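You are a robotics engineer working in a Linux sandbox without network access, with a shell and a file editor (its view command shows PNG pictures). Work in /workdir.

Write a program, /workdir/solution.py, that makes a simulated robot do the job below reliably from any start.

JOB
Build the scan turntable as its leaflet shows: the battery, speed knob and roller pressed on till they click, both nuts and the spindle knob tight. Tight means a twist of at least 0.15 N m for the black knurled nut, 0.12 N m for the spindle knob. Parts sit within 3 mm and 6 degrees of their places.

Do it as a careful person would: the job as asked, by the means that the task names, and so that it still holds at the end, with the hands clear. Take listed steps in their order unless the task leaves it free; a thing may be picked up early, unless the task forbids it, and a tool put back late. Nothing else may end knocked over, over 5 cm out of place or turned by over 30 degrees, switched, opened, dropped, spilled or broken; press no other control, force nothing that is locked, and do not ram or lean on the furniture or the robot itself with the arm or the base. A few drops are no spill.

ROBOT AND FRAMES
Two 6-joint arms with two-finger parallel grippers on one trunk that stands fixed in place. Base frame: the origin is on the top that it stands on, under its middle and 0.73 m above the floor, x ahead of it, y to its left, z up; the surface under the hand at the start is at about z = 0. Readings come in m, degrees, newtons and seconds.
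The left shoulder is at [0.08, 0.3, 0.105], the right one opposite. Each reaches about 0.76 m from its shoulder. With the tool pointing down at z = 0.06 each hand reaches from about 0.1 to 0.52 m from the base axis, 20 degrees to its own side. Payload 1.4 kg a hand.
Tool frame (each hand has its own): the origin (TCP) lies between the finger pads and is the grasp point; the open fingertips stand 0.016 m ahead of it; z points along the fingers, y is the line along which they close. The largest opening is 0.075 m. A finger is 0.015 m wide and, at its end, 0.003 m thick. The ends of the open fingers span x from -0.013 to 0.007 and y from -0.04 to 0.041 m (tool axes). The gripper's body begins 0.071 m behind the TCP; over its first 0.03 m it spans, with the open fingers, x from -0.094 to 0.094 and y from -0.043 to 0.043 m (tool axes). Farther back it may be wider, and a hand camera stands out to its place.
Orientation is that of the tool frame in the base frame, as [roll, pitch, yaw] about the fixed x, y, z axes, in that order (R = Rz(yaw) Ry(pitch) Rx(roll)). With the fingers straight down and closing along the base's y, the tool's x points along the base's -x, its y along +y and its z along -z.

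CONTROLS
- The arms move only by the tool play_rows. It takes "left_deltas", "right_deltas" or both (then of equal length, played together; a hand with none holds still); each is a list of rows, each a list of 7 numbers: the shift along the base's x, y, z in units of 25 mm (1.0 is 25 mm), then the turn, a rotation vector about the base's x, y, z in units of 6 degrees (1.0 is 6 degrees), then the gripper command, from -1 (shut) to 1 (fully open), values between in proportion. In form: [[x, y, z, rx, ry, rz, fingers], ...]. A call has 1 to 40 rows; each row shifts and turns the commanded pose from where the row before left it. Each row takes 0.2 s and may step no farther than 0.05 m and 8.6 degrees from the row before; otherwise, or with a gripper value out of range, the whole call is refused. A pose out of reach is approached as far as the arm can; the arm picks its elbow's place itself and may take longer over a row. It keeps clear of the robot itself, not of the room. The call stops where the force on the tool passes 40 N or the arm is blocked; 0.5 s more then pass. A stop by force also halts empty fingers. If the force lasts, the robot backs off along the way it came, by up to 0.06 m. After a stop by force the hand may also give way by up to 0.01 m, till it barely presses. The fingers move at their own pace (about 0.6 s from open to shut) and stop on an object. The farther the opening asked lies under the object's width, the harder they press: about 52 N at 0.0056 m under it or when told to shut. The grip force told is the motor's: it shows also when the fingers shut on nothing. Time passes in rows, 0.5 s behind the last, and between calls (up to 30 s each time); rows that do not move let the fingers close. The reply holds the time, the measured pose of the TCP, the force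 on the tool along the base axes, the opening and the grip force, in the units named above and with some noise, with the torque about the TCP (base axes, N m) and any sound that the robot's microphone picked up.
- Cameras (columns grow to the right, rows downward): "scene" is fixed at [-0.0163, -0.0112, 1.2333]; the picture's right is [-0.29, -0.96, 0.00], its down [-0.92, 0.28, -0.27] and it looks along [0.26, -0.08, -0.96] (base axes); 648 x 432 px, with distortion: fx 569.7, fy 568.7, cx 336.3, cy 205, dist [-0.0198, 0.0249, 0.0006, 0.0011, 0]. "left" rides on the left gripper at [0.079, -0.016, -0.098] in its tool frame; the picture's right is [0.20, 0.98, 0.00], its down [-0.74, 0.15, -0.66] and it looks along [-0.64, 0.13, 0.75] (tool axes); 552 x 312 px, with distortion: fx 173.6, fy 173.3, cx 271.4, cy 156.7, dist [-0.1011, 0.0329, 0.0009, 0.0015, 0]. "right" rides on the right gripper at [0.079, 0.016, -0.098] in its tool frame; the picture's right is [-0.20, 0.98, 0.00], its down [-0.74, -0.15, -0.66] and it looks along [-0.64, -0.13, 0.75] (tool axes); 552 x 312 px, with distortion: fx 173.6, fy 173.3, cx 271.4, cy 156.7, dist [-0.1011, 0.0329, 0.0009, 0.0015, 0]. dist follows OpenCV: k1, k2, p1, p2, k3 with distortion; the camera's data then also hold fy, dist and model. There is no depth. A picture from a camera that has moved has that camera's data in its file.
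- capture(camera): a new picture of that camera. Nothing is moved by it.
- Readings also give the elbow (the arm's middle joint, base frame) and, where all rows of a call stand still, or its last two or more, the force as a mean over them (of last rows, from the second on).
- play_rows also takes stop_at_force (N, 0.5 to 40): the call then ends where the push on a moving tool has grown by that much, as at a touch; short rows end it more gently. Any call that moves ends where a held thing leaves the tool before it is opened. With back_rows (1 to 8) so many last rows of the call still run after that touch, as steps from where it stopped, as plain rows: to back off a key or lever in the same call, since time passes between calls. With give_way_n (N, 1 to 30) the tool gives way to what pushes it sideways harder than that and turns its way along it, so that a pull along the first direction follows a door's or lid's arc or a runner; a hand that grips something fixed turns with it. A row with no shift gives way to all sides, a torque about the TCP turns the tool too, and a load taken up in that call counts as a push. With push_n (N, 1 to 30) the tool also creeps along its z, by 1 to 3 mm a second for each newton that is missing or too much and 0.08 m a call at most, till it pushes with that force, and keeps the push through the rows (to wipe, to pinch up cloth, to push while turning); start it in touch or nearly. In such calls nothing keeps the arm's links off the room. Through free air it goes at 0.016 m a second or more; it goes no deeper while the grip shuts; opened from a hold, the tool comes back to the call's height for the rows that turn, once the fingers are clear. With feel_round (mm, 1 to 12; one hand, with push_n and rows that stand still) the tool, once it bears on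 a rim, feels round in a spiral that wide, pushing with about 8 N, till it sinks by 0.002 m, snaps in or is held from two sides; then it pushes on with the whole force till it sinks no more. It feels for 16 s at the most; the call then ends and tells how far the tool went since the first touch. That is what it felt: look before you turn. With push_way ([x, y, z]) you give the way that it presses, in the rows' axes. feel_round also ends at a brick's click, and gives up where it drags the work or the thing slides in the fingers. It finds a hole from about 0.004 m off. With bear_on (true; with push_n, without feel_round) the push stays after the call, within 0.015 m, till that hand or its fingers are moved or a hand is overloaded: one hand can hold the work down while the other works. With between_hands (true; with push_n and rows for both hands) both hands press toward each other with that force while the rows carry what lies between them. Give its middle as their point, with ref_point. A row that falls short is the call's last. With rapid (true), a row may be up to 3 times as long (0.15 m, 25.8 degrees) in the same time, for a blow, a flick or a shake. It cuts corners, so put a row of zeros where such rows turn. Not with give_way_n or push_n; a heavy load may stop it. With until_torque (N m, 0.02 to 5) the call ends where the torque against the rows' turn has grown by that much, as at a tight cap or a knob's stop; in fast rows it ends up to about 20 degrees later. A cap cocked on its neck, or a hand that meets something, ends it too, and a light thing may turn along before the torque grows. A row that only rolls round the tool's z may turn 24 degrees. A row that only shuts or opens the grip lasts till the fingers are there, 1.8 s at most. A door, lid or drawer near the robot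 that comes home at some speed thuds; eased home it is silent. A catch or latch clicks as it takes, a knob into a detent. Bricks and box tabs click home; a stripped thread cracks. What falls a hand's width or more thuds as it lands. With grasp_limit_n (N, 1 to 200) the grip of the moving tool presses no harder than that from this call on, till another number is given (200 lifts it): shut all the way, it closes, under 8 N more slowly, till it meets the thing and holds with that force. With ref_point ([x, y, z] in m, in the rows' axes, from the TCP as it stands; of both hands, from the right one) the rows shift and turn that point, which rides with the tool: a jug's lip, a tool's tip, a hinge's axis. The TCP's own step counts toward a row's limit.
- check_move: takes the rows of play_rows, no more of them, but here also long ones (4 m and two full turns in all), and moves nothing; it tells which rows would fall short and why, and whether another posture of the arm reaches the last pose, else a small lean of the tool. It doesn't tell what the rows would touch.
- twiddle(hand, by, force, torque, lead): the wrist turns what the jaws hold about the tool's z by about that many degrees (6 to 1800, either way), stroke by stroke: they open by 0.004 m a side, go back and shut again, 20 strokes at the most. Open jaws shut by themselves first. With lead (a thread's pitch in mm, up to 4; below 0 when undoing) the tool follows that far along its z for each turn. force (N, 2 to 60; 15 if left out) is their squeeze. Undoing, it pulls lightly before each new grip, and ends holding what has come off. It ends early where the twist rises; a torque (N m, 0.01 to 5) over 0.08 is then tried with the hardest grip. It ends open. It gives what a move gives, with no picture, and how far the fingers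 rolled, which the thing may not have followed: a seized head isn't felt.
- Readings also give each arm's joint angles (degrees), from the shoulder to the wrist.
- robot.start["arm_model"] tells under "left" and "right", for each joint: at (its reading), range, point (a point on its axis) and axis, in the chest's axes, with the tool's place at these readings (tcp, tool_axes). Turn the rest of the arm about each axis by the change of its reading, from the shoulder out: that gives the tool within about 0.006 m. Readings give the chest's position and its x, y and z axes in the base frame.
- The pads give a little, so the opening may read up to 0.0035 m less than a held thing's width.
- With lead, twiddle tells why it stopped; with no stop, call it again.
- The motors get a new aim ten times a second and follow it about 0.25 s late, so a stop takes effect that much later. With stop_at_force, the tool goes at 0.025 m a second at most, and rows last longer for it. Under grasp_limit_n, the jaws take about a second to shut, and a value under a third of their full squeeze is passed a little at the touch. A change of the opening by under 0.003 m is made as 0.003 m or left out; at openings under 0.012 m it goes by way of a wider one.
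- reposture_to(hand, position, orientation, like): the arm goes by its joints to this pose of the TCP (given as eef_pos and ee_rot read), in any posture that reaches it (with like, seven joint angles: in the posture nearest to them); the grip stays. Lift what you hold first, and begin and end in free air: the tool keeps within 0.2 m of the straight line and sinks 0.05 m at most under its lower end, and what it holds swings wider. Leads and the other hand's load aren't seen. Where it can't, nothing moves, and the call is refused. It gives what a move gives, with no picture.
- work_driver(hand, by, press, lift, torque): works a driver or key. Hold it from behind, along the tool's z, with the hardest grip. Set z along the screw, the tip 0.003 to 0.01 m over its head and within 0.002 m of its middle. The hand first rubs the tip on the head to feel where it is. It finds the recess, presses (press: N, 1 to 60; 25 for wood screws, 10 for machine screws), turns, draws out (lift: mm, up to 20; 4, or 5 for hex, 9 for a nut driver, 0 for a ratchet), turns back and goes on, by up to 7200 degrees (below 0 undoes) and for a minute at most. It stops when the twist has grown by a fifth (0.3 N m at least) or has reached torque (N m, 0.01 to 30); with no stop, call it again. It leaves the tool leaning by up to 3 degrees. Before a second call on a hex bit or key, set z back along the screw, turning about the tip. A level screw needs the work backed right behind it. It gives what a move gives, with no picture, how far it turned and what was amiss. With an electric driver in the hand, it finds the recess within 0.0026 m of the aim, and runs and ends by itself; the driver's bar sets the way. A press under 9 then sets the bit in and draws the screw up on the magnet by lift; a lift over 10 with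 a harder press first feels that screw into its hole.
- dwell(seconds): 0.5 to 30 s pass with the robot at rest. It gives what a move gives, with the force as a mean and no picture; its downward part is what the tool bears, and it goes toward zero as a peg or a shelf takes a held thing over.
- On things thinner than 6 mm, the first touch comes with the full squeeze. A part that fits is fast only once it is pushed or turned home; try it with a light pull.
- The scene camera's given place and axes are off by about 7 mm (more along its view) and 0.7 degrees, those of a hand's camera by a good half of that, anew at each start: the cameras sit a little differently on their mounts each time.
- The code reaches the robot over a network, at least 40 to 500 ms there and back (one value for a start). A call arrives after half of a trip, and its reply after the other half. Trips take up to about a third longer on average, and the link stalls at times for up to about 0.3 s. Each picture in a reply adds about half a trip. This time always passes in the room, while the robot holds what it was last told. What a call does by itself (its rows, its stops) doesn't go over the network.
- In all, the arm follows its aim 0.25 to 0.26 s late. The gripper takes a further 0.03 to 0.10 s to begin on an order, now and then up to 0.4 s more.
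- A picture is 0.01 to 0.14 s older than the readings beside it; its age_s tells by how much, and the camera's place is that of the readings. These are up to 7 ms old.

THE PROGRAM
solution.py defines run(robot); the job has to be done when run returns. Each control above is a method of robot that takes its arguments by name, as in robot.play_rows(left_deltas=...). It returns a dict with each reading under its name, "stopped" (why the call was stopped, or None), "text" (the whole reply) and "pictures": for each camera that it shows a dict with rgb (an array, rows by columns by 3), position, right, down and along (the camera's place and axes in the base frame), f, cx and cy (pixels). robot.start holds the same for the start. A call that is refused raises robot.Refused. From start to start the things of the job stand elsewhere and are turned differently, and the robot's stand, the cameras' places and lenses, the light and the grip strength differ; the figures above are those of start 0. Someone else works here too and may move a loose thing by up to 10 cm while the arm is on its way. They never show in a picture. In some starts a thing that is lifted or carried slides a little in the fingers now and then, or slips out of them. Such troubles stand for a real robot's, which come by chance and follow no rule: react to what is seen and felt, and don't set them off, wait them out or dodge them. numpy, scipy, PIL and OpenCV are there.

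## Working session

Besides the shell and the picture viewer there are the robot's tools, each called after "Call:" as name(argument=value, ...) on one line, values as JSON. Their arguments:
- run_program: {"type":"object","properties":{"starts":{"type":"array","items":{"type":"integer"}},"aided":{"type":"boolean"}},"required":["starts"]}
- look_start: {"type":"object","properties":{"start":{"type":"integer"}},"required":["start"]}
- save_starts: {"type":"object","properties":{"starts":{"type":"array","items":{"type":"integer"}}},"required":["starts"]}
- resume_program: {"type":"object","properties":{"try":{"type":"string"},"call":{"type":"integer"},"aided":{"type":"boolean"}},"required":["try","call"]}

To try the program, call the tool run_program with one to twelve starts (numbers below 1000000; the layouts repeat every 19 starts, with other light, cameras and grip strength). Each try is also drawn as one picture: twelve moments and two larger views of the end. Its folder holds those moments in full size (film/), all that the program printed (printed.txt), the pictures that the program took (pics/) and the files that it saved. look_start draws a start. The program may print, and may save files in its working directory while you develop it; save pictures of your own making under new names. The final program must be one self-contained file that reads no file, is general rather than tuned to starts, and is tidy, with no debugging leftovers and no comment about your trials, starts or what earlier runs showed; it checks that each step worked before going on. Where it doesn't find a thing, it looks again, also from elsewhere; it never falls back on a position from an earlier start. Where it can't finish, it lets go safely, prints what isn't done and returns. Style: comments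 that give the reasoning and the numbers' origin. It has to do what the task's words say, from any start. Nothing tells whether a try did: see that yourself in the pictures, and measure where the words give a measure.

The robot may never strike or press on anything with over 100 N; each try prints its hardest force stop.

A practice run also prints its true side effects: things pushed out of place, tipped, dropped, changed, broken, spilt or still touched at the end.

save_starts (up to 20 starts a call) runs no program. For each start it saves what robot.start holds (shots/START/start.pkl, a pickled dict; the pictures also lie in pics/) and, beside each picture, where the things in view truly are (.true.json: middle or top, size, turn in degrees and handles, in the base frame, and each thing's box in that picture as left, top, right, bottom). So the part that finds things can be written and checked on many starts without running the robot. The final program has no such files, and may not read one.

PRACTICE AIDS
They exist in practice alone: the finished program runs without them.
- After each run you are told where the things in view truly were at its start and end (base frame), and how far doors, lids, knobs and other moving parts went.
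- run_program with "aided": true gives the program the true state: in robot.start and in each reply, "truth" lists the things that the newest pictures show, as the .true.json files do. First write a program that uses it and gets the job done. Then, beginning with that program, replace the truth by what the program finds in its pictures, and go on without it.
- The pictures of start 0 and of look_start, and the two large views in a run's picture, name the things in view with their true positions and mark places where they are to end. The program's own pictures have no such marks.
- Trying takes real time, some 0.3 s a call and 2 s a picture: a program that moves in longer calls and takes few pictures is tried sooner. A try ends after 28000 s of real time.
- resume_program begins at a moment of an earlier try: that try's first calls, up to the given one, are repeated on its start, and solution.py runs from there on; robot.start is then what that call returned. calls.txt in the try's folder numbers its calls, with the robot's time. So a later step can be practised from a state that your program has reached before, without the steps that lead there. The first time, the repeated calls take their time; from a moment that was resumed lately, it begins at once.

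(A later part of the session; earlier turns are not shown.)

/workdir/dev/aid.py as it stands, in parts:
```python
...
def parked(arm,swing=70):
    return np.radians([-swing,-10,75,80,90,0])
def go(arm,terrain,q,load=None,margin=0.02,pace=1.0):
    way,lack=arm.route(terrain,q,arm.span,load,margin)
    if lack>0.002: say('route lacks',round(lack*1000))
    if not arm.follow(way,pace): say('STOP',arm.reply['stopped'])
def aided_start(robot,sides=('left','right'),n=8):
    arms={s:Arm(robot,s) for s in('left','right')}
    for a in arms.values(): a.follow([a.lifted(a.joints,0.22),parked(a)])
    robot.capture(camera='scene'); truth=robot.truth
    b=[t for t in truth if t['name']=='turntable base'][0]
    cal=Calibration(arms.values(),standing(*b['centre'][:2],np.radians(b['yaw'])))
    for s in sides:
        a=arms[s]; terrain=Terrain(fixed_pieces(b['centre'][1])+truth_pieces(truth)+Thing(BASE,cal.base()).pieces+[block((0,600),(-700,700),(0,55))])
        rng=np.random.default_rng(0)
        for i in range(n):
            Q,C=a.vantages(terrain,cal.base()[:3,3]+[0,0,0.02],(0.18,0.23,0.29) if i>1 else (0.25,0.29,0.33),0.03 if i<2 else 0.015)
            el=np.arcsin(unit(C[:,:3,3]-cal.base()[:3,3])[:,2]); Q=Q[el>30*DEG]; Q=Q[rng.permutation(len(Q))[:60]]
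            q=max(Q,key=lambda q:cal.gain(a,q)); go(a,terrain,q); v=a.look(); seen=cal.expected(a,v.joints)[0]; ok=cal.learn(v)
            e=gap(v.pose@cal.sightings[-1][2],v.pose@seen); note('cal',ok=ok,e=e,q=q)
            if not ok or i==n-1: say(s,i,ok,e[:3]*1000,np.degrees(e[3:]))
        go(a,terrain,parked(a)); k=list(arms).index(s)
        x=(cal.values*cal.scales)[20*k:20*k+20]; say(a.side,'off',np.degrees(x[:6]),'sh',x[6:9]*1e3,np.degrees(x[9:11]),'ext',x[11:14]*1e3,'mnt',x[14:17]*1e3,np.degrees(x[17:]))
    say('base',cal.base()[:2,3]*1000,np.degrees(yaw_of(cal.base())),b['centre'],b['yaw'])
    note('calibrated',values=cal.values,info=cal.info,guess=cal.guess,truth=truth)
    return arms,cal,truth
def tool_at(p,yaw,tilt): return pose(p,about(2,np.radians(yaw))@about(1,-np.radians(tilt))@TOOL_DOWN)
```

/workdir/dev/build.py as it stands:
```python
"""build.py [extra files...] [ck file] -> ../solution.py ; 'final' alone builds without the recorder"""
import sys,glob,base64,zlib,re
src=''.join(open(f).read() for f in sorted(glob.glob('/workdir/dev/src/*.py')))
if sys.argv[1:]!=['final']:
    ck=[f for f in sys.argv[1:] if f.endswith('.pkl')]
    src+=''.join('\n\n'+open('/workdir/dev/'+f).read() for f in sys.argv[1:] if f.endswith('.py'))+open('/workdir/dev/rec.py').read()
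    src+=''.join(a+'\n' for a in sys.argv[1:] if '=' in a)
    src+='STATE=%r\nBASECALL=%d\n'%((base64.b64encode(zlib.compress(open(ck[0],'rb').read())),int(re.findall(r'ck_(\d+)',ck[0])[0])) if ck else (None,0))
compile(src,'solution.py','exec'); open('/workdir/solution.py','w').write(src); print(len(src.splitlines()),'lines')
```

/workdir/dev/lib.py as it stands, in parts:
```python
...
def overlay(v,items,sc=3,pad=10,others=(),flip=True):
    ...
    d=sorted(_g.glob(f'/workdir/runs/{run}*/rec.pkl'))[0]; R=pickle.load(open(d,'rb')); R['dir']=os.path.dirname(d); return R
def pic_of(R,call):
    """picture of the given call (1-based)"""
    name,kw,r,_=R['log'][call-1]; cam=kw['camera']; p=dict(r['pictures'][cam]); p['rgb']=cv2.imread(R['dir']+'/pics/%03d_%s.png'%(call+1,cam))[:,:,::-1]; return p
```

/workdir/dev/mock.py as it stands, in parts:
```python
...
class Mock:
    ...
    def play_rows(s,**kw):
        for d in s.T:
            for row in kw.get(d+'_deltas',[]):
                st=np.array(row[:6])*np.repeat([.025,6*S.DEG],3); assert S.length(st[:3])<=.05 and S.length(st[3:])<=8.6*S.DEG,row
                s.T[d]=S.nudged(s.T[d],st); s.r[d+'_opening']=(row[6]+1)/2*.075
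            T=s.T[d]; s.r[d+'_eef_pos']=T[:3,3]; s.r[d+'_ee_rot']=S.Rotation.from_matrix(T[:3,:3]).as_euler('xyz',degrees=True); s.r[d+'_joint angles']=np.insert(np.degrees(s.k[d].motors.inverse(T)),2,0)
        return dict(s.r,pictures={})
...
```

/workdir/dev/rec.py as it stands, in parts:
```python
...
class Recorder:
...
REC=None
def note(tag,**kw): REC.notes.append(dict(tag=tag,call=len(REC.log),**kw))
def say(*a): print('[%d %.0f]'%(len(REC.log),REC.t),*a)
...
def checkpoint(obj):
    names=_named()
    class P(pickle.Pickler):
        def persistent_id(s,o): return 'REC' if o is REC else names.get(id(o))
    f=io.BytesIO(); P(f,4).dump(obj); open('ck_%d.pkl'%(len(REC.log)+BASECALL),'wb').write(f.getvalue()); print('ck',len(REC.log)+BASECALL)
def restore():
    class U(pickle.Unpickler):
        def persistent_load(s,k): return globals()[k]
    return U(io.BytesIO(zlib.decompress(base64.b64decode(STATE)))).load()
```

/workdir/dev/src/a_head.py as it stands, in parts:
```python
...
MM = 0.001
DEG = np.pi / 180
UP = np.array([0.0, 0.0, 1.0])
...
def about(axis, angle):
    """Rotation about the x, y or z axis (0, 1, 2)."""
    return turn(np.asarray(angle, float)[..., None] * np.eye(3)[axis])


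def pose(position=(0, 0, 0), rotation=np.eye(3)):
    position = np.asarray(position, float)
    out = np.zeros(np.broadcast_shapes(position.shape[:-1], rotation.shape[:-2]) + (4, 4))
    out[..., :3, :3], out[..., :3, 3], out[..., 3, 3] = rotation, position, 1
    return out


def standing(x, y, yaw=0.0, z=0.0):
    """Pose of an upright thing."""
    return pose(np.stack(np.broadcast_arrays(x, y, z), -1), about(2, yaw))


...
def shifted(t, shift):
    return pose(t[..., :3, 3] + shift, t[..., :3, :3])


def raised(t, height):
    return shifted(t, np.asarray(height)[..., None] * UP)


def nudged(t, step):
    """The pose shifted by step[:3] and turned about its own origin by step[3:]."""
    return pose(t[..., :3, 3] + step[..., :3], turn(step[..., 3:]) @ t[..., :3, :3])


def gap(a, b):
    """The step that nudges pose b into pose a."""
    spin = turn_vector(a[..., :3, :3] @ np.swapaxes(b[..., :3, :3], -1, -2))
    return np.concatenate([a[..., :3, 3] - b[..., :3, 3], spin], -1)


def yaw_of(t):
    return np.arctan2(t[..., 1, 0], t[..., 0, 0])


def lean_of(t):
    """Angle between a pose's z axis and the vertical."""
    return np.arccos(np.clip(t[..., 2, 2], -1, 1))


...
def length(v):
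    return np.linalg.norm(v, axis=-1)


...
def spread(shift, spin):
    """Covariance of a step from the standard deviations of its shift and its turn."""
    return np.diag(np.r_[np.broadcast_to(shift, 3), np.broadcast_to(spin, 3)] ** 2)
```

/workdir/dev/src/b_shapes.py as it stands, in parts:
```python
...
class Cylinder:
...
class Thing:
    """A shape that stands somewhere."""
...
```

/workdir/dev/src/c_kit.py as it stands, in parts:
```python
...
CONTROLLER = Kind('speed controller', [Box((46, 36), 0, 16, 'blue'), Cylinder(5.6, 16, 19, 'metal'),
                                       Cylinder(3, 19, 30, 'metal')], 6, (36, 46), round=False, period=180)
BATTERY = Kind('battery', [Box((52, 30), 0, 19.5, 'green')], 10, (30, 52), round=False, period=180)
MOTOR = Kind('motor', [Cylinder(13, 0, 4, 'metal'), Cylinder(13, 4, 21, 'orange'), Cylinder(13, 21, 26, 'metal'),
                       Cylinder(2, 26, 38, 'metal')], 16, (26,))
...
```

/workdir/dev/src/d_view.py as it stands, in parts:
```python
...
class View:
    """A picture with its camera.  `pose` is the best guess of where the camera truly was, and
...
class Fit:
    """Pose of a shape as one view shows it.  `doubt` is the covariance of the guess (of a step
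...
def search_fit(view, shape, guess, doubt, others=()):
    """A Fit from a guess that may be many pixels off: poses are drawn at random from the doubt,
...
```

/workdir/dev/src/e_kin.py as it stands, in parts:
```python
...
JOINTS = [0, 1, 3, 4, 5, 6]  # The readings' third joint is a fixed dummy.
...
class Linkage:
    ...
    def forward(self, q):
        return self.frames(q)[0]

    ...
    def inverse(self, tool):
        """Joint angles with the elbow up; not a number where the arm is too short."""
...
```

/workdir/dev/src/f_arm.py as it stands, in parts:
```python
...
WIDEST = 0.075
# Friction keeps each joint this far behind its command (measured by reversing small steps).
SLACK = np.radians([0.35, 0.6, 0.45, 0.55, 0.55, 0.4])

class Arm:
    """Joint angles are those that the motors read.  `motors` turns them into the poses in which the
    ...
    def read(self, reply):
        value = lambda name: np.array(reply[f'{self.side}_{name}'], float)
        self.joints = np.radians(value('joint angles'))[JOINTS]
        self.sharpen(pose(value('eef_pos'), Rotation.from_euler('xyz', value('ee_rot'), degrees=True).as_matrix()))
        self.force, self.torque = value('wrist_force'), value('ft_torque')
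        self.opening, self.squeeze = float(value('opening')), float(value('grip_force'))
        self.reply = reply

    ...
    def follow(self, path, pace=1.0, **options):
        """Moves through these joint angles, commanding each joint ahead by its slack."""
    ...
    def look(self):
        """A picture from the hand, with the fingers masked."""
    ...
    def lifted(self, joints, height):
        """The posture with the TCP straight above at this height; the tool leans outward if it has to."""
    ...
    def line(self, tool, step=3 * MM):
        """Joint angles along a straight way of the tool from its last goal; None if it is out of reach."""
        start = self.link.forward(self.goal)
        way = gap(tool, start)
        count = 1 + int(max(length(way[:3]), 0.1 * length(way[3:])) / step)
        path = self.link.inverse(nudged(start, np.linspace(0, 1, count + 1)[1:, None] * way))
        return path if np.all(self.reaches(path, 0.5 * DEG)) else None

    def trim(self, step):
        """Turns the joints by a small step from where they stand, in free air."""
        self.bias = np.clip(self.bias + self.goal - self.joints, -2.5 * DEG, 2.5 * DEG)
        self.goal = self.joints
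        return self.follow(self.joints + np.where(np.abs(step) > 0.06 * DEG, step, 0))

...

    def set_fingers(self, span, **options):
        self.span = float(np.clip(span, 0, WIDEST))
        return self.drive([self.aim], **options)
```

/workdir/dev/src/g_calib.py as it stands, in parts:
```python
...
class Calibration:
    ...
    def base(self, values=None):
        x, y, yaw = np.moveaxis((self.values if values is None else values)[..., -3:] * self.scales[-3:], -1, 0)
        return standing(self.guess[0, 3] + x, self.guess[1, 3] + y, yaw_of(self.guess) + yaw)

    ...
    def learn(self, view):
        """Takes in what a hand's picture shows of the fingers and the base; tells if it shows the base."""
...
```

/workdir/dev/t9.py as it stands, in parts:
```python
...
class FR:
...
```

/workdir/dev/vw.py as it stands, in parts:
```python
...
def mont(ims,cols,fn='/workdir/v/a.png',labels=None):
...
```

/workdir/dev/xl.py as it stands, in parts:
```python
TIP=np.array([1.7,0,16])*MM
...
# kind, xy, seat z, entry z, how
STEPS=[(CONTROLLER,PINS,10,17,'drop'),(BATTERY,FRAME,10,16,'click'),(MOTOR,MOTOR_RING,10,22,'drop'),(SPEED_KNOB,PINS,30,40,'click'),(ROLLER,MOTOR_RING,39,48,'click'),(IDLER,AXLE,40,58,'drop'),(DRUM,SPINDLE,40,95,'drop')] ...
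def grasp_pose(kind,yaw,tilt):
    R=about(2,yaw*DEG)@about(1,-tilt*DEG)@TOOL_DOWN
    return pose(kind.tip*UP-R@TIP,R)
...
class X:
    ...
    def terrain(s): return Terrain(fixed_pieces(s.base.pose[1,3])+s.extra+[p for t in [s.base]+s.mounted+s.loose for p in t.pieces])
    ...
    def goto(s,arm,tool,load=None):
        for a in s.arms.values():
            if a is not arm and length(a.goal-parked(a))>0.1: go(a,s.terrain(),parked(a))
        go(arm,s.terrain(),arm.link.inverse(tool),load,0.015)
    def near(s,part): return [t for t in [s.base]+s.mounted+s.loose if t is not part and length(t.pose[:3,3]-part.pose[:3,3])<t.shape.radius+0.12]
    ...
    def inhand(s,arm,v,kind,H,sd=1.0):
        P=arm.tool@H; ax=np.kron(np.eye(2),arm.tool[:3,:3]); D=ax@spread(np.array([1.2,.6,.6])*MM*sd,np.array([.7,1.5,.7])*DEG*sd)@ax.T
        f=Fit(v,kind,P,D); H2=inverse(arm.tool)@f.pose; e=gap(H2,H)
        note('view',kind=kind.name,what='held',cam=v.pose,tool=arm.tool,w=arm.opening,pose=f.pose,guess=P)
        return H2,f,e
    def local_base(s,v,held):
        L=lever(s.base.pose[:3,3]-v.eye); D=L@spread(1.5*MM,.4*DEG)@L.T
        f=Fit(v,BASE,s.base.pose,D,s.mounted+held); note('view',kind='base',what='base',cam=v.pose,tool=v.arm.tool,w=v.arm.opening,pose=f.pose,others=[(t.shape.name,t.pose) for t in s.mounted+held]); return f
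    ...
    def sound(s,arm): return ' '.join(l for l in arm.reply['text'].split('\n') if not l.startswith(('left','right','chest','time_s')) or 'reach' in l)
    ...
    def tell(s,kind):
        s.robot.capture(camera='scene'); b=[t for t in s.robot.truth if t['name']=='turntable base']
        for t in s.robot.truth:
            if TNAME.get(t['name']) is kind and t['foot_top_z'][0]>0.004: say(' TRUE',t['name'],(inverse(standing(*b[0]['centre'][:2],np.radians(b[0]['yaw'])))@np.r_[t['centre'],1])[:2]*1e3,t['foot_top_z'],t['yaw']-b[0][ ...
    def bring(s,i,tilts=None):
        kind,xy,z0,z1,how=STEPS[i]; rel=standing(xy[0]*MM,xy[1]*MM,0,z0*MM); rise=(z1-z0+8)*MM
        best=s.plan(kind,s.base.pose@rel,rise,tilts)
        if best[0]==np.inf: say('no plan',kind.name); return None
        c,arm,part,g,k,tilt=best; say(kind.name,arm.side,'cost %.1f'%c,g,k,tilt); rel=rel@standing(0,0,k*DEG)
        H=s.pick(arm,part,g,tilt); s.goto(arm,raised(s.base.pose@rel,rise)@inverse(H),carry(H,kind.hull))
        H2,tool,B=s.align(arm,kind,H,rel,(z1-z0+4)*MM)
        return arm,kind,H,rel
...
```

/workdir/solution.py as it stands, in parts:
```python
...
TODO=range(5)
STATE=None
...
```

View /workdir/start0/pics/000_scene.png

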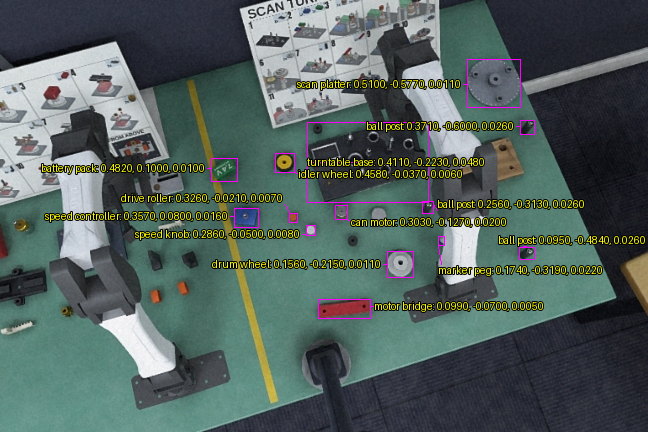

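```bash
cd /workdir/dev; cat > x3.py <<'EOF'
def raw(arm,aims):
    # one row per aim
    poses=arm.motors.forward(np.array([arm.aim]+list(aims)))
    steps=gap(poses[1:],poses[:-1])/np.repeat([0.025,6*DEG],3)
    arm.read(arm.robot.play_rows(**{arm.side+'_deltas':np.c_[steps,np.ones(len(steps))].tolist()})); arm.aim=aims[-1]
def run(robot):
    arm=Arm(robot,'right'); rng=np.random.default_rng(1)
    q=arm.link.inverse(tool_at([0.42,-0.15,0.17],30,15)); arm.follow([arm.lifted(arm.joints,0.2),q])
    rec=lambda tag:note(tag,aim=arm.aim,q=arm.joints,F=arm.force)
    rec('A')
    for s,n in (1,22),(-1,30),(1,26):
        for i in range(n): raw(arm,[arm.aim+s*0.08*DEG]); rec('A')
    for k in range(12):
        c=q+rng.normal(0,0.5*DEG,6); amp=np.linspace(1.0,0.15,10 if k%2 else 18)*DEG
        raw(arm,[c+a*(-1)**i for i,a in enumerate(amp) for _ in range(2)]+[c]); rec('B')
    for s in (1,-1):
        for n,d in (10,2.0),(3,1.0),(1,0.5),(5,0.5),(1,0.25),(5,0.25),(1,0.25),(1,1.0),(10,1.0),(1,.15),(1,.15),(1,.3),(1,.3):
            raw(arm,list(arm.aim+s*d*DEG*np.arange(1,n+1)[:,None]/n*np.ones(6))); note('C',aim=arm.aim,q=arm.joints,n=n,d=s*d)
EOF
python build.py aid.py x3.py && python mock.py 3
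```

```text
1034 lines
wall 0 calls 117 sim 0
```

Call:
run_program(starts=[3])

```text
start 3: the program ran to its end; ended at 169 s after 117 calls; force stops 0; side effects: none; picture: runs/011_start3/film.png
truly, at the start (base frame, m): turntable base middle [0.355, -0.084, 0.048], turned -92.0 degrees; speed controller middle [0.102, -0.038, 0.016], turned -68.0 degrees; can motor middle [0.188, 0.021, 0.02], turned -149.0 degrees; idler wheel middle [0.437, 0.181, 0.006], turned 63.0 degrees; drum wheel middle [0.187, 0.217, 0.011], turned 169.0 degrees; ball post middle [0.161, -0.404, 0.026], turned 99.0 degrees; ball post middle [0.244, 0.007, 0.026], turned 56.0 degrees; ball post middle [0.228, -0.195, 0.026], turned -5.0 degrees; motor bridge middle [0.456, 0.273, 0.005], turned -48.0 degrees; scan platter middle [0.406, -0.376, 0.011], turned -87.0 degrees; marker peg middle [0.409, -0.241, 0.022], turned -24.0 degrees; marker peg middle [0.265, -0.453, 0.022], turned -73.0 degrees; battery pack middle [0.326, 0.128, 0.01], turned -161.0 degrees; speed knob middle [0.172, -0.203, 0.008], turned -141.0 degrees; drive roller middle [0.134, 0.156, 0.007], turned 87.0 degrees; black knurled nut middle [0.269, 0.074, 0.008], turned -20.0 degrees
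truly, at the end (base frame, m): turntable base middle [0.355, -0.084, 0.048], turned -92.0 degrees; speed controller middle [0.102, -0.038, 0.016], turned -68.0 degrees; can motor middle [0.188, 0.021, 0.02], turned -149.0 degrees; idler wheel middle [0.437, 0.181, 0.006], turned 63.0 degrees; drum wheel middle [0.187, 0.217, 0.011], turned 169.0 degrees; ball post middle [0.161, -0.404, 0.026], turned 99.0 degrees; ball post middle [0.244, 0.007, 0.026], turned 56.0 degrees; ball post middle [0.228, -0.195, 0.026], turned -5.0 degrees; motor bridge middle [0.456, 0.273, 0.005], turned -48.0 degrees; scan platter middle [0.406, -0.376, 0.011], turned -87.0 degrees; marker peg middle [0.409, -0.241, 0.022], turned -24.0 degrees; marker peg middle [0.265, -0.453, 0.022], turned -73.0 degrees; battery pack middle [0.326, 0.128, 0.01], turned -161.0 degrees; speed knob middle [0.172, -0.203, 0.008], turned -141.0 degrees; drive roller middle [0.134, 0.156, 0.007], turned 87.0 degrees; black knurled nut middle [0.269, 0.074, 0.008], turned -20.0 degrees
wall 56 calls 117 sim 169
```

```bash
cd /workdir/dev; cat > t18.py <<'EOF'
from lib import *
R=rec('011'); N=R['notes']
A=[n for n in N if n['tag']=='A']
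q=np.degrees([n['q'] for n in A]); a=np.degrees([n['aim'] for n in A])
im=np.full((600,1200,3),255,np.uint8)
for j in range(6):
    o=np.array([j%3*400+60,j//3*300+230]); P=[(o+np.array([a[i,j]-a[0,j],-(q[i,j]-a[0,j])])*[130,90]+[70,0]).astype(int) for i in range(len(A))]
    for g in np.arange(-1,2.1,.5): cv2.line(im,tuple((o+[70+g*130,60]).astype(int)),tuple((o+[70+g*130,-200]).astype(int)),(220,220,220)); cv2.line(im,tuple((o+[-50,-g*90]).astype(int)),tuple((o+[330,-g*90]).astype(int)),(220,220,220))
    for i,(p,p2) in enumerate(zip(P,P[1:])): cv2.line(im,tuple(p),tuple(p2),[(200,0,0),(0,130,0),(0,0,220)][(i>=22)+(i>=52)]); cv2.circle(im,tuple(p2),2,(0,0,0),-1)
cv2.imwrite('/workdir/v/a.png',im)
for n in N:
    if n['tag']=='B': print('B',np.degrees(n['q']-n['aim']))
p=[n for n in N if n['tag']=='B'][-1]
for n in N:
    if n['tag']=='C': print('C',n['n'],n['d'],'moved',np.degrees(n['q']-p['q']),'lag',np.degrees(n['aim']-n['q'])); p=n
EOF
python t18.py
```

```text
B [-0.22  0.22  0.23 -0.03 -0.04 -0.38]
B [-0.15  0.24  0.31  0.04  0.   -0.04]
B [-0.27  0.09  0.24 -0.09 -0.11 -0.28]
B [-0.2   0.13 -0.04  0.12 -0.17 -0.2 ]
B [-0.05  0.32 -0.18  0.19 -0.05 -0.18]
B [-0.15  0.05 -0.24  0.18 -0.06 -0.23]
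B [-0.23  0.49 -0.4   0.18 -0.1  -0.21]
B [-0.15  0.24 -0.23  0.14  0.09 -0.3 ]
B [-0.1   0.07  0.09  0.11 -0.08 -0.06]
B [-0.24  0.05  0.84 -0.6  -0.16 -0.24]
B [-0.1  -0.22 -0.22  0.13 -0.08 -0.18]
B [-0.38  0.19 -0.55  0.21 -0.14 -0.47]
C 10 2.0 moved [1.85 1.15 2.34 1.28 1.62 1.77] lag [0.52 0.65 0.22 0.51 0.52 0.7 ]
C 3 1.0 moved [0.99 1.25 1.01 1.5  0.84 1.12] lag [0.53 0.4  0.21 0.01 0.68 0.58]
C 1 0.5 moved [0.52 0.47 0.35 0.35 0.52 0.21] lag [0.51 0.43 0.36 0.15 0.66 0.88]
C 5 0.5 moved [0.6  0.36 0.81 0.12 0.56 0.68] lag [0.42 0.57 0.05 0.54 0.6  0.69]
C 1 0.25 moved [ 0.39  0.42 -0.04  0.42  0.5   0.69] lag [0.27 0.4  0.34 0.36 0.36 0.25]
C 5 0.25 moved [ 0.07  0.15  0.22  0.22  0.13 -0.03] lag [0.45 0.5  0.37 0.39 0.47 0.53]
C 1 0.25 moved [0.47 0.16 0.2  0.24 0.35 0.26] lag [0.24 0.59 0.42 0.4  0.38 0.52]
C 1 1.0 moved [0.89 0.79 1.04 0.6  1.03 0.98] lag [0.35 0.81 0.38 0.81 0.35 0.54]
C 10 1.0 moved [0.91 1.34 1.11 1.51 0.76 1.12] lag [0.44 0.47 0.27 0.29 0.59 0.42]
C 1 0.15 moved [ 0.1   0.58 -0.01  0.34  0.21  0.  ] lag [0.48 0.04 0.43 0.11 0.53 0.56]
C 1 0.15 moved [ 0.25 -0.    0.13 -0.01  0.09  0.15] lag [0.38 0.2  0.45 0.27 0.59 0.56]
C 1 0.3 moved [ 0.24 -0.    0.29  0.02  0.39  0.14] lag [0.44 0.5  0.47 0.55 0.5  0.72]
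C 1 0.3 moved [0.35 0.5  0.18 0.35 0.37 0.35] lag [0.39 0.3  0.58 0.5  0.42 0.67]
C 10 -2.0 moved [-1.46 -0.3  -1.35 -0.75 -1.12 -1.26] lag [-0.15 -1.4  -0.07 -0.75 -0.45 -0.06]
C 3 -1.0 moved [-1.04 -1.37 -0.77 -1.38 -1.09 -0.74] lag [-0.11 -1.04 -0.3  -0.37 -0.36 -0.32]
C 1 -0.5 moved [-0.55 -0.65 -0.38 -0.79 -0.49 -0.75] lag [-0.05 -0.88 -0.42 -0.07 -0.37 -0.07]
C 5 -0.5 moved [-0.4  -0.75 -0.53 -0.72 -0.43 -0.39] lag [-0.16 -0.64 -0.39  0.15 -0.44 -0.18]
C 1 -0.25 moved [-0.34 -0.05 -0.19  0.06 -0.42 -0.14] lag [-0.07 -0.83 -0.45 -0.16 -0.27 -0.29]
C 5 -0.25 moved [-0.19 -0.26 -1.   -0.24 -0.12 -0.28] lag [-0.13 -0.82  0.3  -0.16 -0.41 -0.26]
C 1 -0.25 moved [-0.39 -0.   -0.2   0.11 -0.32 -0.19] lag [ 0.01 -1.07  0.25 -0.53 -0.33 -0.32]
C 1 -1.0 moved [-1.03 -1.69 -0.22 -1.56 -1.04 -1.29] lag [ 0.04 -0.37 -0.53  0.03 -0.29 -0.03]
C 10 -1.0 moved [-0.87 -0.41 -1.16 -0.59 -0.8  -1.02] lag [-0.08 -0.97 -0.37 -0.38 -0.48 -0.02]
C 1 -0.15 moved [-0.05 -0.16 -0.39 -0.23 -0.28  0.06] lag [-0.18 -0.96 -0.14 -0.3  -0.36 -0.23]
C 1 -0.15 moved [-0.1  -0.02 -0.07 -0.02 -0.01 -0.  ] lag [-0.23 -1.09 -0.22 -0.44 -0.5  -0.38]
C 1 -0.3 moved [-0.53 -0.63 -0.04 -0.67 -0.69 -0.58] lag [-0.   -0.75 -0.49 -0.07 -0.1  -0.1 ]
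C 1 -0.3 moved [-0.3  -0.   -0.3  -0.18 -0.18 -0.09] lag [-0.   -1.05 -0.48 -0.19 -0.22 -0.32]
```

View /workdir/v/a.png

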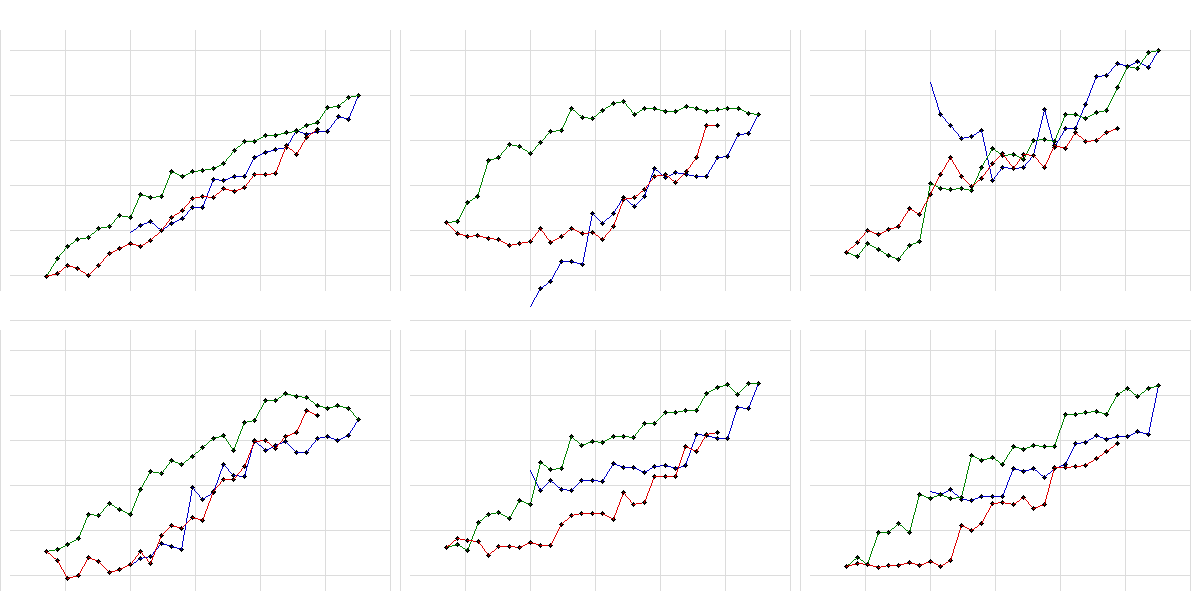

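```bash
cd /workdir/dev; cat > t19.py <<'EOF'
from t9 import *
R=rec('011'); N=R['notes']; rb=FR(3); a=Arm(rb,'right')
raw=np.array([np.array(R['log'][n['call']-1][2]['right_joint angles'])[JOINTS] for n in N]); q=np.degrees([n['q'] for n in N])
print('raw-sharp sd',(raw-q).std(0),(raw-q).mean(0))
for tag,sl in ('A',slice(8,23)),('A',slice(42,53)),('B',slice(0,12)),('C',slice(0,13)),('C',slice(13,26)):
    M=[n for n in N if n['tag']==tag][sl]
    e=np.array([gap(a.motors.forward(n['q']),a.motors.forward(n['aim'])) for n in M])*[1e3,1e3,1e3,1/DEG,1/DEG,1/DEG]
    print(tag,'mean',e.mean(0),'sd',e.std(0)); print(e[:,:3].T.round(1))
print(R['log'][30][2]['text'])
EOF
python t19.py
```

```text
raw-sharp sd [0.04 0.05 0.08 0.07 0.04 0.05] [-0.01 -0.03  0.03 -0.   -0.   -0.01]
A mean [ 0.74 -0.97  2.62  0.46 -0.53  0.07] sd [0.77 0.41 0.6  0.17 0.2  0.11]
[[ 0.6  0.2  0.7 -0.1 -0.   0.2  0.4  0.1  0.1  0.9  0.5  1.2  1.9  2.7  1.6]
 [-0.5 -1.2 -1.  -1.6 -0.6 -0.5 -0.2 -0.7 -0.7 -1.1 -1.3 -1.4 -1.3 -1.6 -0.9]
 [ 2.8  2.4  3.4  1.3  2.   2.5  3.1  2.9  2.5  3.4  2.3  3.2  2.3  3.3  2. ]]
A mean [-1.38  0.04 -6.96 -0.89  1.24 -0.14] sd [0.52 0.57 0.67 0.14 0.13 0.12]
[[-1.9 -1.9 -1.6 -0.5 -0.9 -0.6 -1.1 -1.3 -1.9 -1.7 -1.8]
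 [-0.8 -0.4 -0.2  0.7  0.3  0.5  0.   0.5  0.7  0.1 -1. ]
 [-7.5 -7.7 -8.  -6.5 -7.3 -6.7 -7.5 -6.  -6.9 -5.7 -6.8]]
B mean [ 0.48 -1.12 -0.96 -0.06  0.18  0.06] sd [0.67 0.47 1.71 0.11 0.22 0.07]
[[ 0.3 -0.4  0.4  0.2  0.2  0.4  1.5  0.9 -0.4  0.5  0.1  1.9]
 [-1.7 -1.3 -1.7 -1.  -0.2 -0.9 -0.9 -1.2 -0.7 -1.2 -0.6 -1.9]
 [-2.5 -2.9 -1.6 -0.7 -1.3  0.7 -1.4 -0.6 -0.9 -4.   2.4  1.2]]
C mean [ 3.07 -0.15  3.55  0.98 -0.77  0.17] sd [0.92 0.78 1.06 0.14 0.36 0.13]
[[ 3.2  1.2  2.4  2.6  2.7  3.3  3.   4.7  2.4  2.6  2.9  4.3  4.5]
 [-1.3 -1.5 -1.1 -0.3  0.4 -0.4  0.7  0.8 -0.1 -0.6  0.5  0.4  0.7]
 [ 5.   3.2  3.9  3.3  3.5  4.1  4.8  5.3  3.1  1.4  2.1  3.5  2.8]]
C mean [-1.07 -0.86 -6.59 -0.9   1.14 -0.15] sd [0.81 0.61 1.42 0.23 0.36 0.13]
[[-2.6 -2.  -1.1 -0.4 -1.6  0.8 -0.4 -0.8 -1.5 -0.9 -1.6 -0.9 -1. ]
 [-1.8 -1.2 -1.3 -0.3 -1.   0.2 -1.1 -1.6 -1.5  0.  -0.2 -0.6 -0.8]
 [-7.5 -6.9 -6.7 -5.4 -6.7 -3.7 -5.4 -4.6 -7.8 -6.8 -8.  -7.1 -9.1]]
time_s: 24.3
left_eef_pos: [0.3967, 0.2946, 0.1155]
left_ee_rot: [-179.4, -0.7, -179.9]
left_wrist_force: [0.3, 0.0, -0.2]
left_ft_torque: [-0.01, -0.01, 0.01]
left_opening: 0.0751
left_grip_force: 0.1
left_joint angles: [0.5, 25.1, 0.0, 76.2, 79.5, 89.4, 0.6]
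left_elbow: [0.192, 0.2991, 0.3438]
right_eef_pos: [0.4126, -0.1445, 0.1538]
right_ee_rot: [-179.9, 11.3, -149.6]
right_wrist_force: [0.1, 0.1, 0.1]
right_ft_torque: [-0.03, 0.01, -0.01]
right_opening: 0.0751
right_grip_force: 0.0
right_joint angles: [24.1, 26.0, 0.0, 65.1, 77.7, 88.9, -6.2]
right_elbow: [0.1842, -0.245, 0.342]
right joints allow a turn about the tool's z of: [130.0, -110.0]
chest position: [-0.0, -0.0001, 0.105]
chest axes: [[1.0, 0.0, 0.0], [0.0, 1.0, 0.0], [0.0, 0.0, 1.0]]
```

```bash
cd /workdir/dev; cat t9.py; cat > t20.py <<'EOF'
from lib import *
R=rec('010'); ims=[]
for n in R['notes']:
    if n['tag']=='view' and n['kind'] in('motor',) or n['tag']=='view' and n['kind'] in('speed controller','battery') and n['what'] in('hover','mounted'):
        v=View(pic_of(R,n['call'])); v.pose=n['cam']; k={'motor':MOTOR,'speed controller':CONTROLLER,'battery':BATTERY}[n['kind']]
        o=overlay(v,[(k,n['pose'])],sc=6,pad=12); s=380/max(o.shape[:2]); ims.append(cv2.resize(o,None,fx=s,fy=s,interpolation=cv2.INTER_AREA)); print(n['kind'],n['what'],n['call'])
mont(ims,3)
EOF
python t20.py
```

```text
from lib import *
class FR:
    def __init__(s,st): s.start=pickle.load(open(f'/workdir/shots/{st}/start.pkl','rb'))
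    def capture(s,camera): return {'pictures':{camera:s.pic}}
def fake_look(arms,l):
    a=arms[l['side']]; a.robot.pic=l['pic']; a.joints=l['q']; a.opening=l['w']; return a.look()
def calib(run,st,n=None,verbose=True,seed=0):
    rb=FR(st); arms={s:Arm(rb,s) for s in('left','right')}
    L=[l for l in load(run) if l['cam']!='scene']; b=[t for l in L for t in l['truth'] if t['name']=='turntable base'][0]
    rng=np.random.default_rng(seed); L=[L[i] for i in rng.permutation(len(L))][:n]
    cal=Calibration(arms.values(),standing(b['centre'][0]+rng.normal()*.004,b['centre'][1]+rng.normal()*.004,np.radians(b['yaw']+rng.normal())))
    for i,l in enumerate(L):
        t=time.time(); v=fake_look(arms,l); seen=cal.expected(v.arm,v.joints)[0]; n0=len(cal.sightings); ok=cal.learn(v); e=gap(v.pose@cal.sightings[-1][2],v.pose@seen)
        if verbose: print(i,l['side'],ok,len(cal.sightings)-n0,e[:3]*1000,np.degrees(e[3:]),'t %.1f'%(time.time()-t))
    print(cal.base()[:2,3]*1000,np.degrees(yaw_of(cal.base())),b['centre'],b['yaw'])
    for k,a in enumerate(arms.values()):
        x=(cal.values*cal.scales)[20*k:20*k+20]; print(a.side,'off',np.degrees(x[:6]),'sh',x[6:9]*1e3,np.degrees(x[9:11]),'ext',x[11:14]*1e3,'mnt',x[14:17]*1e3,np.degrees(x[17:]))
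    return arms,cal
if __name__=='__main__':
    calib('005_start17',17,20); a,c=calib('005_start17',17,None,False); pickle.dump({k:(v.link.__dict__,v.mount) for k,v in a.items()},open('cal17.pkl','wb')); calib('005_start17',17,14,False,1); calib('005_start4',4,14,False); calib('005_start4',4,None,False,1)[ WARN:0@0.264] global loadsave.cpp:275 findDecoder imread_('/workdir/runs/010_start17/pics/040_right.png'): can't open/read file: check file path/integrity
Traceback (most recent call last):
  File "/workdir/dev/t20.py", line 5, in <module>
    v=View(pic_of(R,n['call'])); v.pose=n['cam']; k={'motor':MOTOR,'speed controller':CONTROLLER,'battery':BATTERY}[n['kind']]
           ~~~~~~^^^^^^^^^^^^^
  File "/workdir/dev/lib.py", line 19, in pic_of
    name,kw,r,_=R['log'][call-1]; cam=kw['camera']; p=dict(r['pictures'][cam]); p['rgb']=cv2.imread(R['dir']+'/pics/%03d_%s.png'%(call+1,cam))[:,:,::-1]; return p
                                                                                         ~~~~~~~~~~~~~~~~~~~~~~~~~~~~~~~~~~~~~~~~~~~~~~~~~~~~~^^^^^^^^^^
TypeError: 'NoneType' object is not subscriptable
```

View /workdir/v/a.png

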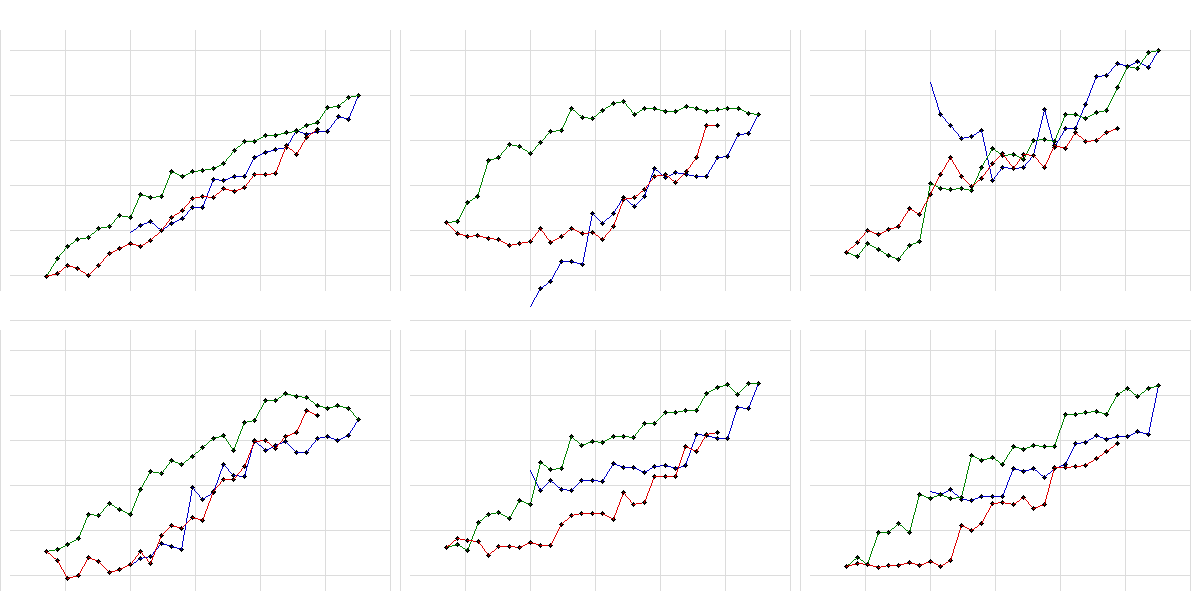

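```bash
cd /workdir/dev; ls ../runs/010_start17/pics | grep png | tr '\n' ' '; python - <<'EOF'
from lib import *
R=rec('010'); print([i+1 for i,l in enumerate(R['log']) if l[0]=='capture'])
EOF
head -5 ../runs/010_start17/calls.txt | cut -c1-200
```

```text
000_left.png 000_right.png 000_scene.png 004_scene.png 007_left.png 009_left.png 012_left.png 015_left.png 017_left.png 020_left.png 023_left.png 025_left.png 029_right.png 032_right.png 034_right.png 037_right.png 039_right.png 042_right.png 044_right.png 048_right.png 053_right.png 063_right.png 068_right.png 078_right.png 088_right.png 093_right.png 095_scene.png 097_left.png 107_left.png 112_left.png 122_left.png 138_left.png 143_left.png 145_scene.png 147_right.png 157_right.png [3, 5, 7, 9, 11, 13, 15, 17, 19, 22, 24, 26, 28, 30, 32, 34, 36, 39, 48, 52, 61, 70, 74, 76, 78, 87, 91, 100, 115, 119, 121, 123, 132]
1 3.3 s play_rows
2 6.6 s play_rows
3 6.8 s capture
4 12.8 s play_rows
5 13.1 s capture
```

```bash
cd /workdir/dev; python - <<'EOF'
s=open('lib.py').read()
i=s.index('def pic_of')
s=s[:i]+'''def pic_of(R,call):
    """picture of the given call (1-based)"""
    name,kw,r,_=R['log'][call-1]; cam=kw['camera']; p=dict(r['pictures'][cam])
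    files=sorted((f for f in _g.glob(R['dir']+'/pics/*_%s.png'%cam) if not os.path.basename(f).startswith('000')),key=lambda f:int(os.path.basename(f).split('_')[0]))
    later=sum(l[0]=='capture' and l[1]['camera']==cam for l in R['log'][call:])
    p['rgb']=cv2.imread(files[-1-later])[:,:,::-1]; return p
'''
open('lib.py','w').write(s)
EOF
python t20.py
```

```text
speed controller hover 39
speed controller mounted 74
battery hover 78
battery mounted 119
motor hover 123
motor low 132
```

View /workdir/v/a.png

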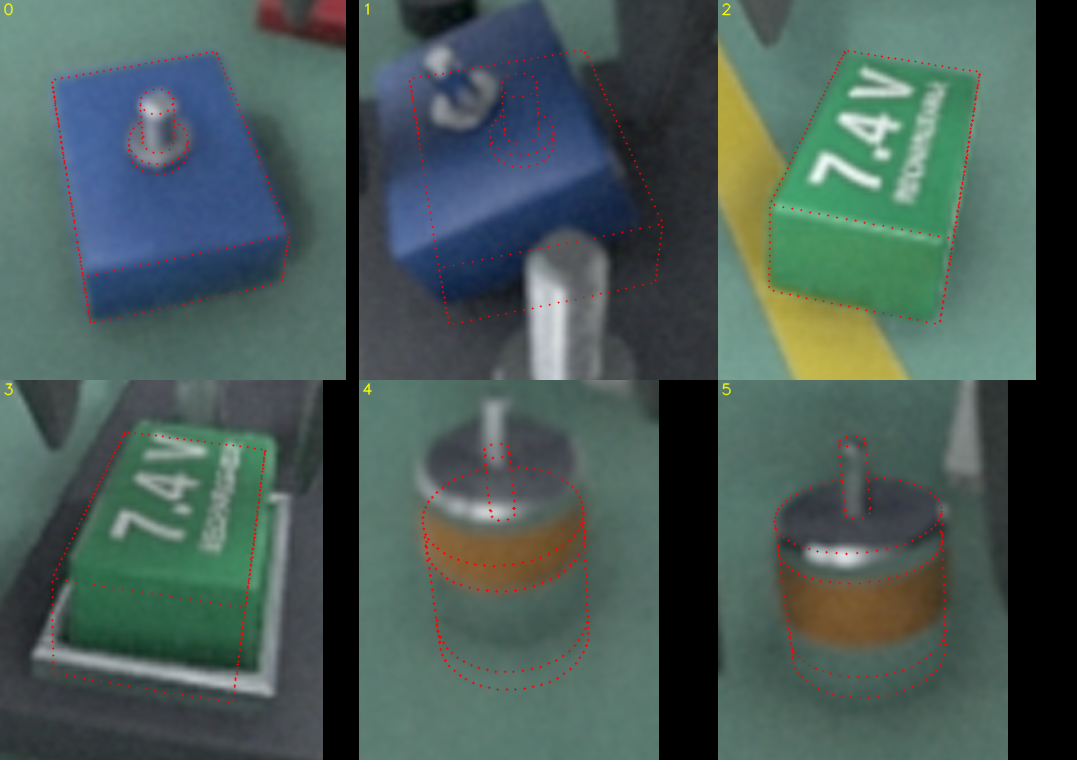

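```bash
cd /workdir/dev; python - <<'EOF'
import re
s=open('src/c_kit.py').read()
s=s.replace("Cylinder(13, 0, 4, 'metal'), Cylinder(13, 4, 21, 'orange'), Cylinder(13, 21, 26, 'metal')","Cylinder(13, 0, 9.5, 'metal'), Cylinder(13, 9.5, 22, 'orange'), Cylinder(13, 22, 26, 'metal')")
open('src/c_kit.py','w').write(s)
s=open('src/f_arm.py').read()
s=s.replace("SLACK = np.radians([0.35, 0.6, 0.45, 0.55, 0.55, 0.4])","SLACK = np.radians([0.25, 0.6, 0.3, 0.33, 0.43, 0.38])")
i=s.index("    def trim(self"); j=s.index("    def set_fingers")
s=s[:i]+'''    def learn(self):
        """In free air, takes what the joints lack of their goal into the bias.  Each move scatters by
        0.2 degrees in every joint, so misses of that size count only half."""
        miss = self.goal - self.joints
        self.bias = self.bias + miss - 0.5 * np.clip(miss, -0.4 * DEG, 0.4 * DEG)

    def settle(self, tool, point, within=1.0 * MM, tries=4):
        """Brings a point of the tool (given in its frame) to where it is at this pose of the tool."""
        goal = self.link.inverse(tool)
        for _ in range(tries):
            miss = gap(tool @ pose(point), self.tool @ pose(point))
            if length(miss[:2]) < within and abs(miss[2]) < within + MM and length(miss[3:]) < 1.2 * DEG:
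                return True
            self.learn()
            self.lag = np.where(np.abs(goal - self.joints) > 0.12 * DEG, np.sign(goal - self.joints), 0.5 * self.lag)
            self.goal = goal
            if not self.follow(goal):
                break
        return False

'''+s[j:]
open('src/f_arm.py','w').write(s)
EOF
cat > x4.py <<'EOF'
def line_or_less(arm,tool,step=8*MM):
    start=arm.link.forward(arm.goal)
    for s in 1,.7,.4,.1:
        way=arm.line(nudged(start,s*gap(tool,start)),step)
        if way is not None: return way
    return arm.goal
class Y(X):
    def pick(s,arm,part,g,tilt):
        kind=part.shape; G=grasp_pose(kind,g,tilt); rise=kind.height-kind.tip+0.012; arm.span=min(WIDEST,kind.grips[g]+0.018)
        s.goto(arm,raised(part.pose@G,rise)); p0=part.pose; arm.learn()
        yawd=0 if kind.period==15 else 2*DEG
        v=arm.look(); f=search_fit(v,kind,part.pose,spread([4*MM,4*MM,0.8*MM],[.3*DEG,.3*DEG,yawd+1e-5]),s.near(part)); part.pose=standing(*f.pose[:2,3],yaw_of(f.pose)); m1=f.match
        note('view',kind=kind.name,what='hover',cam=v.pose,tool=arm.tool,w=arm.opening,pose=f.pose,truth=p0); e=gap(f.pose,p0)[:3]*1e3
        arm.follow(line_or_less(arm,raised(part.pose@G,0.001)),0.3); n=len(REC.log); ok=arm.settle(part.pose@G,TIP,1.3*MM); n=len(REC.log)-n
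        v=arm.look(); f=Fit(v,kind,part.pose,spread([2*MM,2*MM,0.6*MM],[.3*DEG,.3*DEG,yawd/2+1e-5]),s.near(part))
        note('view',kind=kind.name,what='low',cam=v.pose,tool=arm.tool,w=arm.opening,pose=f.pose,truth=p0)
        part.pose=f.pose; arm.set_fingers(0); H=inverse(arm.tool)@part.pose; s.loose.remove(part)
        say(' hover %.2f'%m1,e.round(1),'settle',n,'low %.2f'%f.match,'grip %.1f'%(arm.opening*1e3),'tip',((inverse(H)@pose(TIP))[:3,3]*1e3).round(1))
        arm.follow(line_or_less(arm,raised(arm.link.forward(arm.goal),0.015)),0.3)
        H[1,3]=0
        return H
    def align(s,arm,kind,H,rel,z,off=(0,0)):
        v=arm.look(); H2,f,e=s.inhand(arm,v,kind,H); fb=s.local_base(v,[Thing(kind,f.pose)]); arm.learn()
        want=raised(shifted(fb.pose@rel,np.r_[off,0]*MM),z)
        if kind.period==15: want=pose(want[:3,3],about(2,yaw_of(f.pose)))
        tool=want@inverse(H2); n=len(REC.log); arm.follow(line_or_less(arm,tool),0.3); ok=arm.settle(tool,H2[:3,3])
        say(' held %.2f'%f.match,(e[:3]*1e3).round(1),np.degrees(e[3:]).round(1),'base %.2f'%fb.match,(gap(fb.pose@rel,s.base.pose@rel)[:3]*1e3).round(1),'settle',ok,len(REC.log)-n)
        return H2,tool,fb.pose
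    def where(s,arm,H,B,rel): return ((inverse(B)@arm.tool@H)[:3,3]-np.r_[rel[:2,3],0]).round(4)*1e3
    def push(s,arm,n,rows=2,**kw):
        t=REC.t; arm.read(s.robot.play_rows(**{arm.side+'_deltas':[[0]*6+[2*arm.span/WIDEST-1]]*rows},push_n=n,push_way=(arm.motors.forward(arm.joints)[:3,:3]@arm.tool[:3,:3].T@-UP).tolist(),**kw))
        arm.aim=arm.goal=arm.joints; arm.lag=np.zeros(6); return '%.0fs F%s %s'%(REC.t-t,arm.force.round(0),s.sound(arm))
    def step(s,i):
        r=s.bring(i)
        if r is None: return
        arm,kind,H,rel=r; _,xy,z0,z1,how=STEPS[i]
        if CK: checkpoint((s,r))
        H2,tool,B=s.align(arm,kind,H,rel,(z1-z0+3)*MM); say(' at',s.where(arm,H2,B,rel))
        t=s.push(arm,30 if how=='click' else 10,feel_round=4); say(' feel',s.where(arm,H2,B,rel),t)
        v=arm.look(); H3,f,e=s.inhand(arm,v,kind,H2,2); fb=s.local_base(v,[Thing(kind,f.pose)]); say(' seen',s.where(arm,H3,fb.pose,rel),'lean %.1f'%np.degrees(lean_of(f.pose)),'slid',(e[:3]*1e3).round(1),np.degrees(e[3:]).round(1))
        s.release(arm,kind,H2,rel)
    def release(s,arm,kind,H,rel):
        here=arm.tool; arm.set_fingers(arm.opening+0.012); s.mounted.append(Thing(kind,s.base.pose@rel)); e=gap(arm.tool,here)[:3]*1e3
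        arm.follow(line_or_less(arm,raised(here,0.015)),0.3); say(' open moved',e.round(1),'lift miss',(gap(arm.tool,arm.link.forward(arm.goal))[:3]*1e3).round(1)); arm.learn()
        v=arm.look(); note('view',kind=kind.name,what='mounted',cam=v.pose,tool=arm.tool,w=arm.opening,pose=s.base.pose@rel)
        go(arm,s.terrain(),parked(arm)); s.tell(kind)
CK=False
def run(robot):
    s=restore() if STATE else Y(robot)
    if not STATE: checkpoint(s)
    for i in TODO: s.step(i)
EOF
sed -i "s/(CONTROLLER,PINS,10,17,'drop')/(CONTROLLER,PINS,10,19.5,'drop')/; s/(SPEED_KNOB,PINS,30,40,'click'),(ROLLER,MOTOR_RING,39,48,'click')/(SPEED_KNOB,PINS,30,42,'click'),(ROLLER,MOTOR_RING,39,50,'click')/; s/(IDLER,AXLE,40,58,'drop'),(DRUM,SPINDLE,40,95,'drop')/(IDLER,AXLE,40,60,'drop'),(DRUM,SPINDLE,40,97,'drop')/" xl.py
sed -i "s/; k=list(arms).index(s)$//; /x=(cal.values\*cal.scales)/d; s/if not ok or i==n-1: say/if not ok: say/" aid.py
python build.py aid.py xl.py x4.py "TODO=range(7)" && python mock.py 17 | tail -5
```

```text
1173 lines
[228 0]  at [ -4.   -1.1 106.6]
[229 0]  feel [ -4.   -1.1 106.6] 0s F[-1.  0. -0.] 
[230 0]  seen [ -6.9  -2.9 105.5] lean 0.5 slid [ 1.   0.4 -0.1] [-0.4  0.8  0.1]
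[232 0]  open moved [ 0.  0. -0.] lift miss [-0.7  1.   1. ]
wall 12 calls 235 sim 0
```

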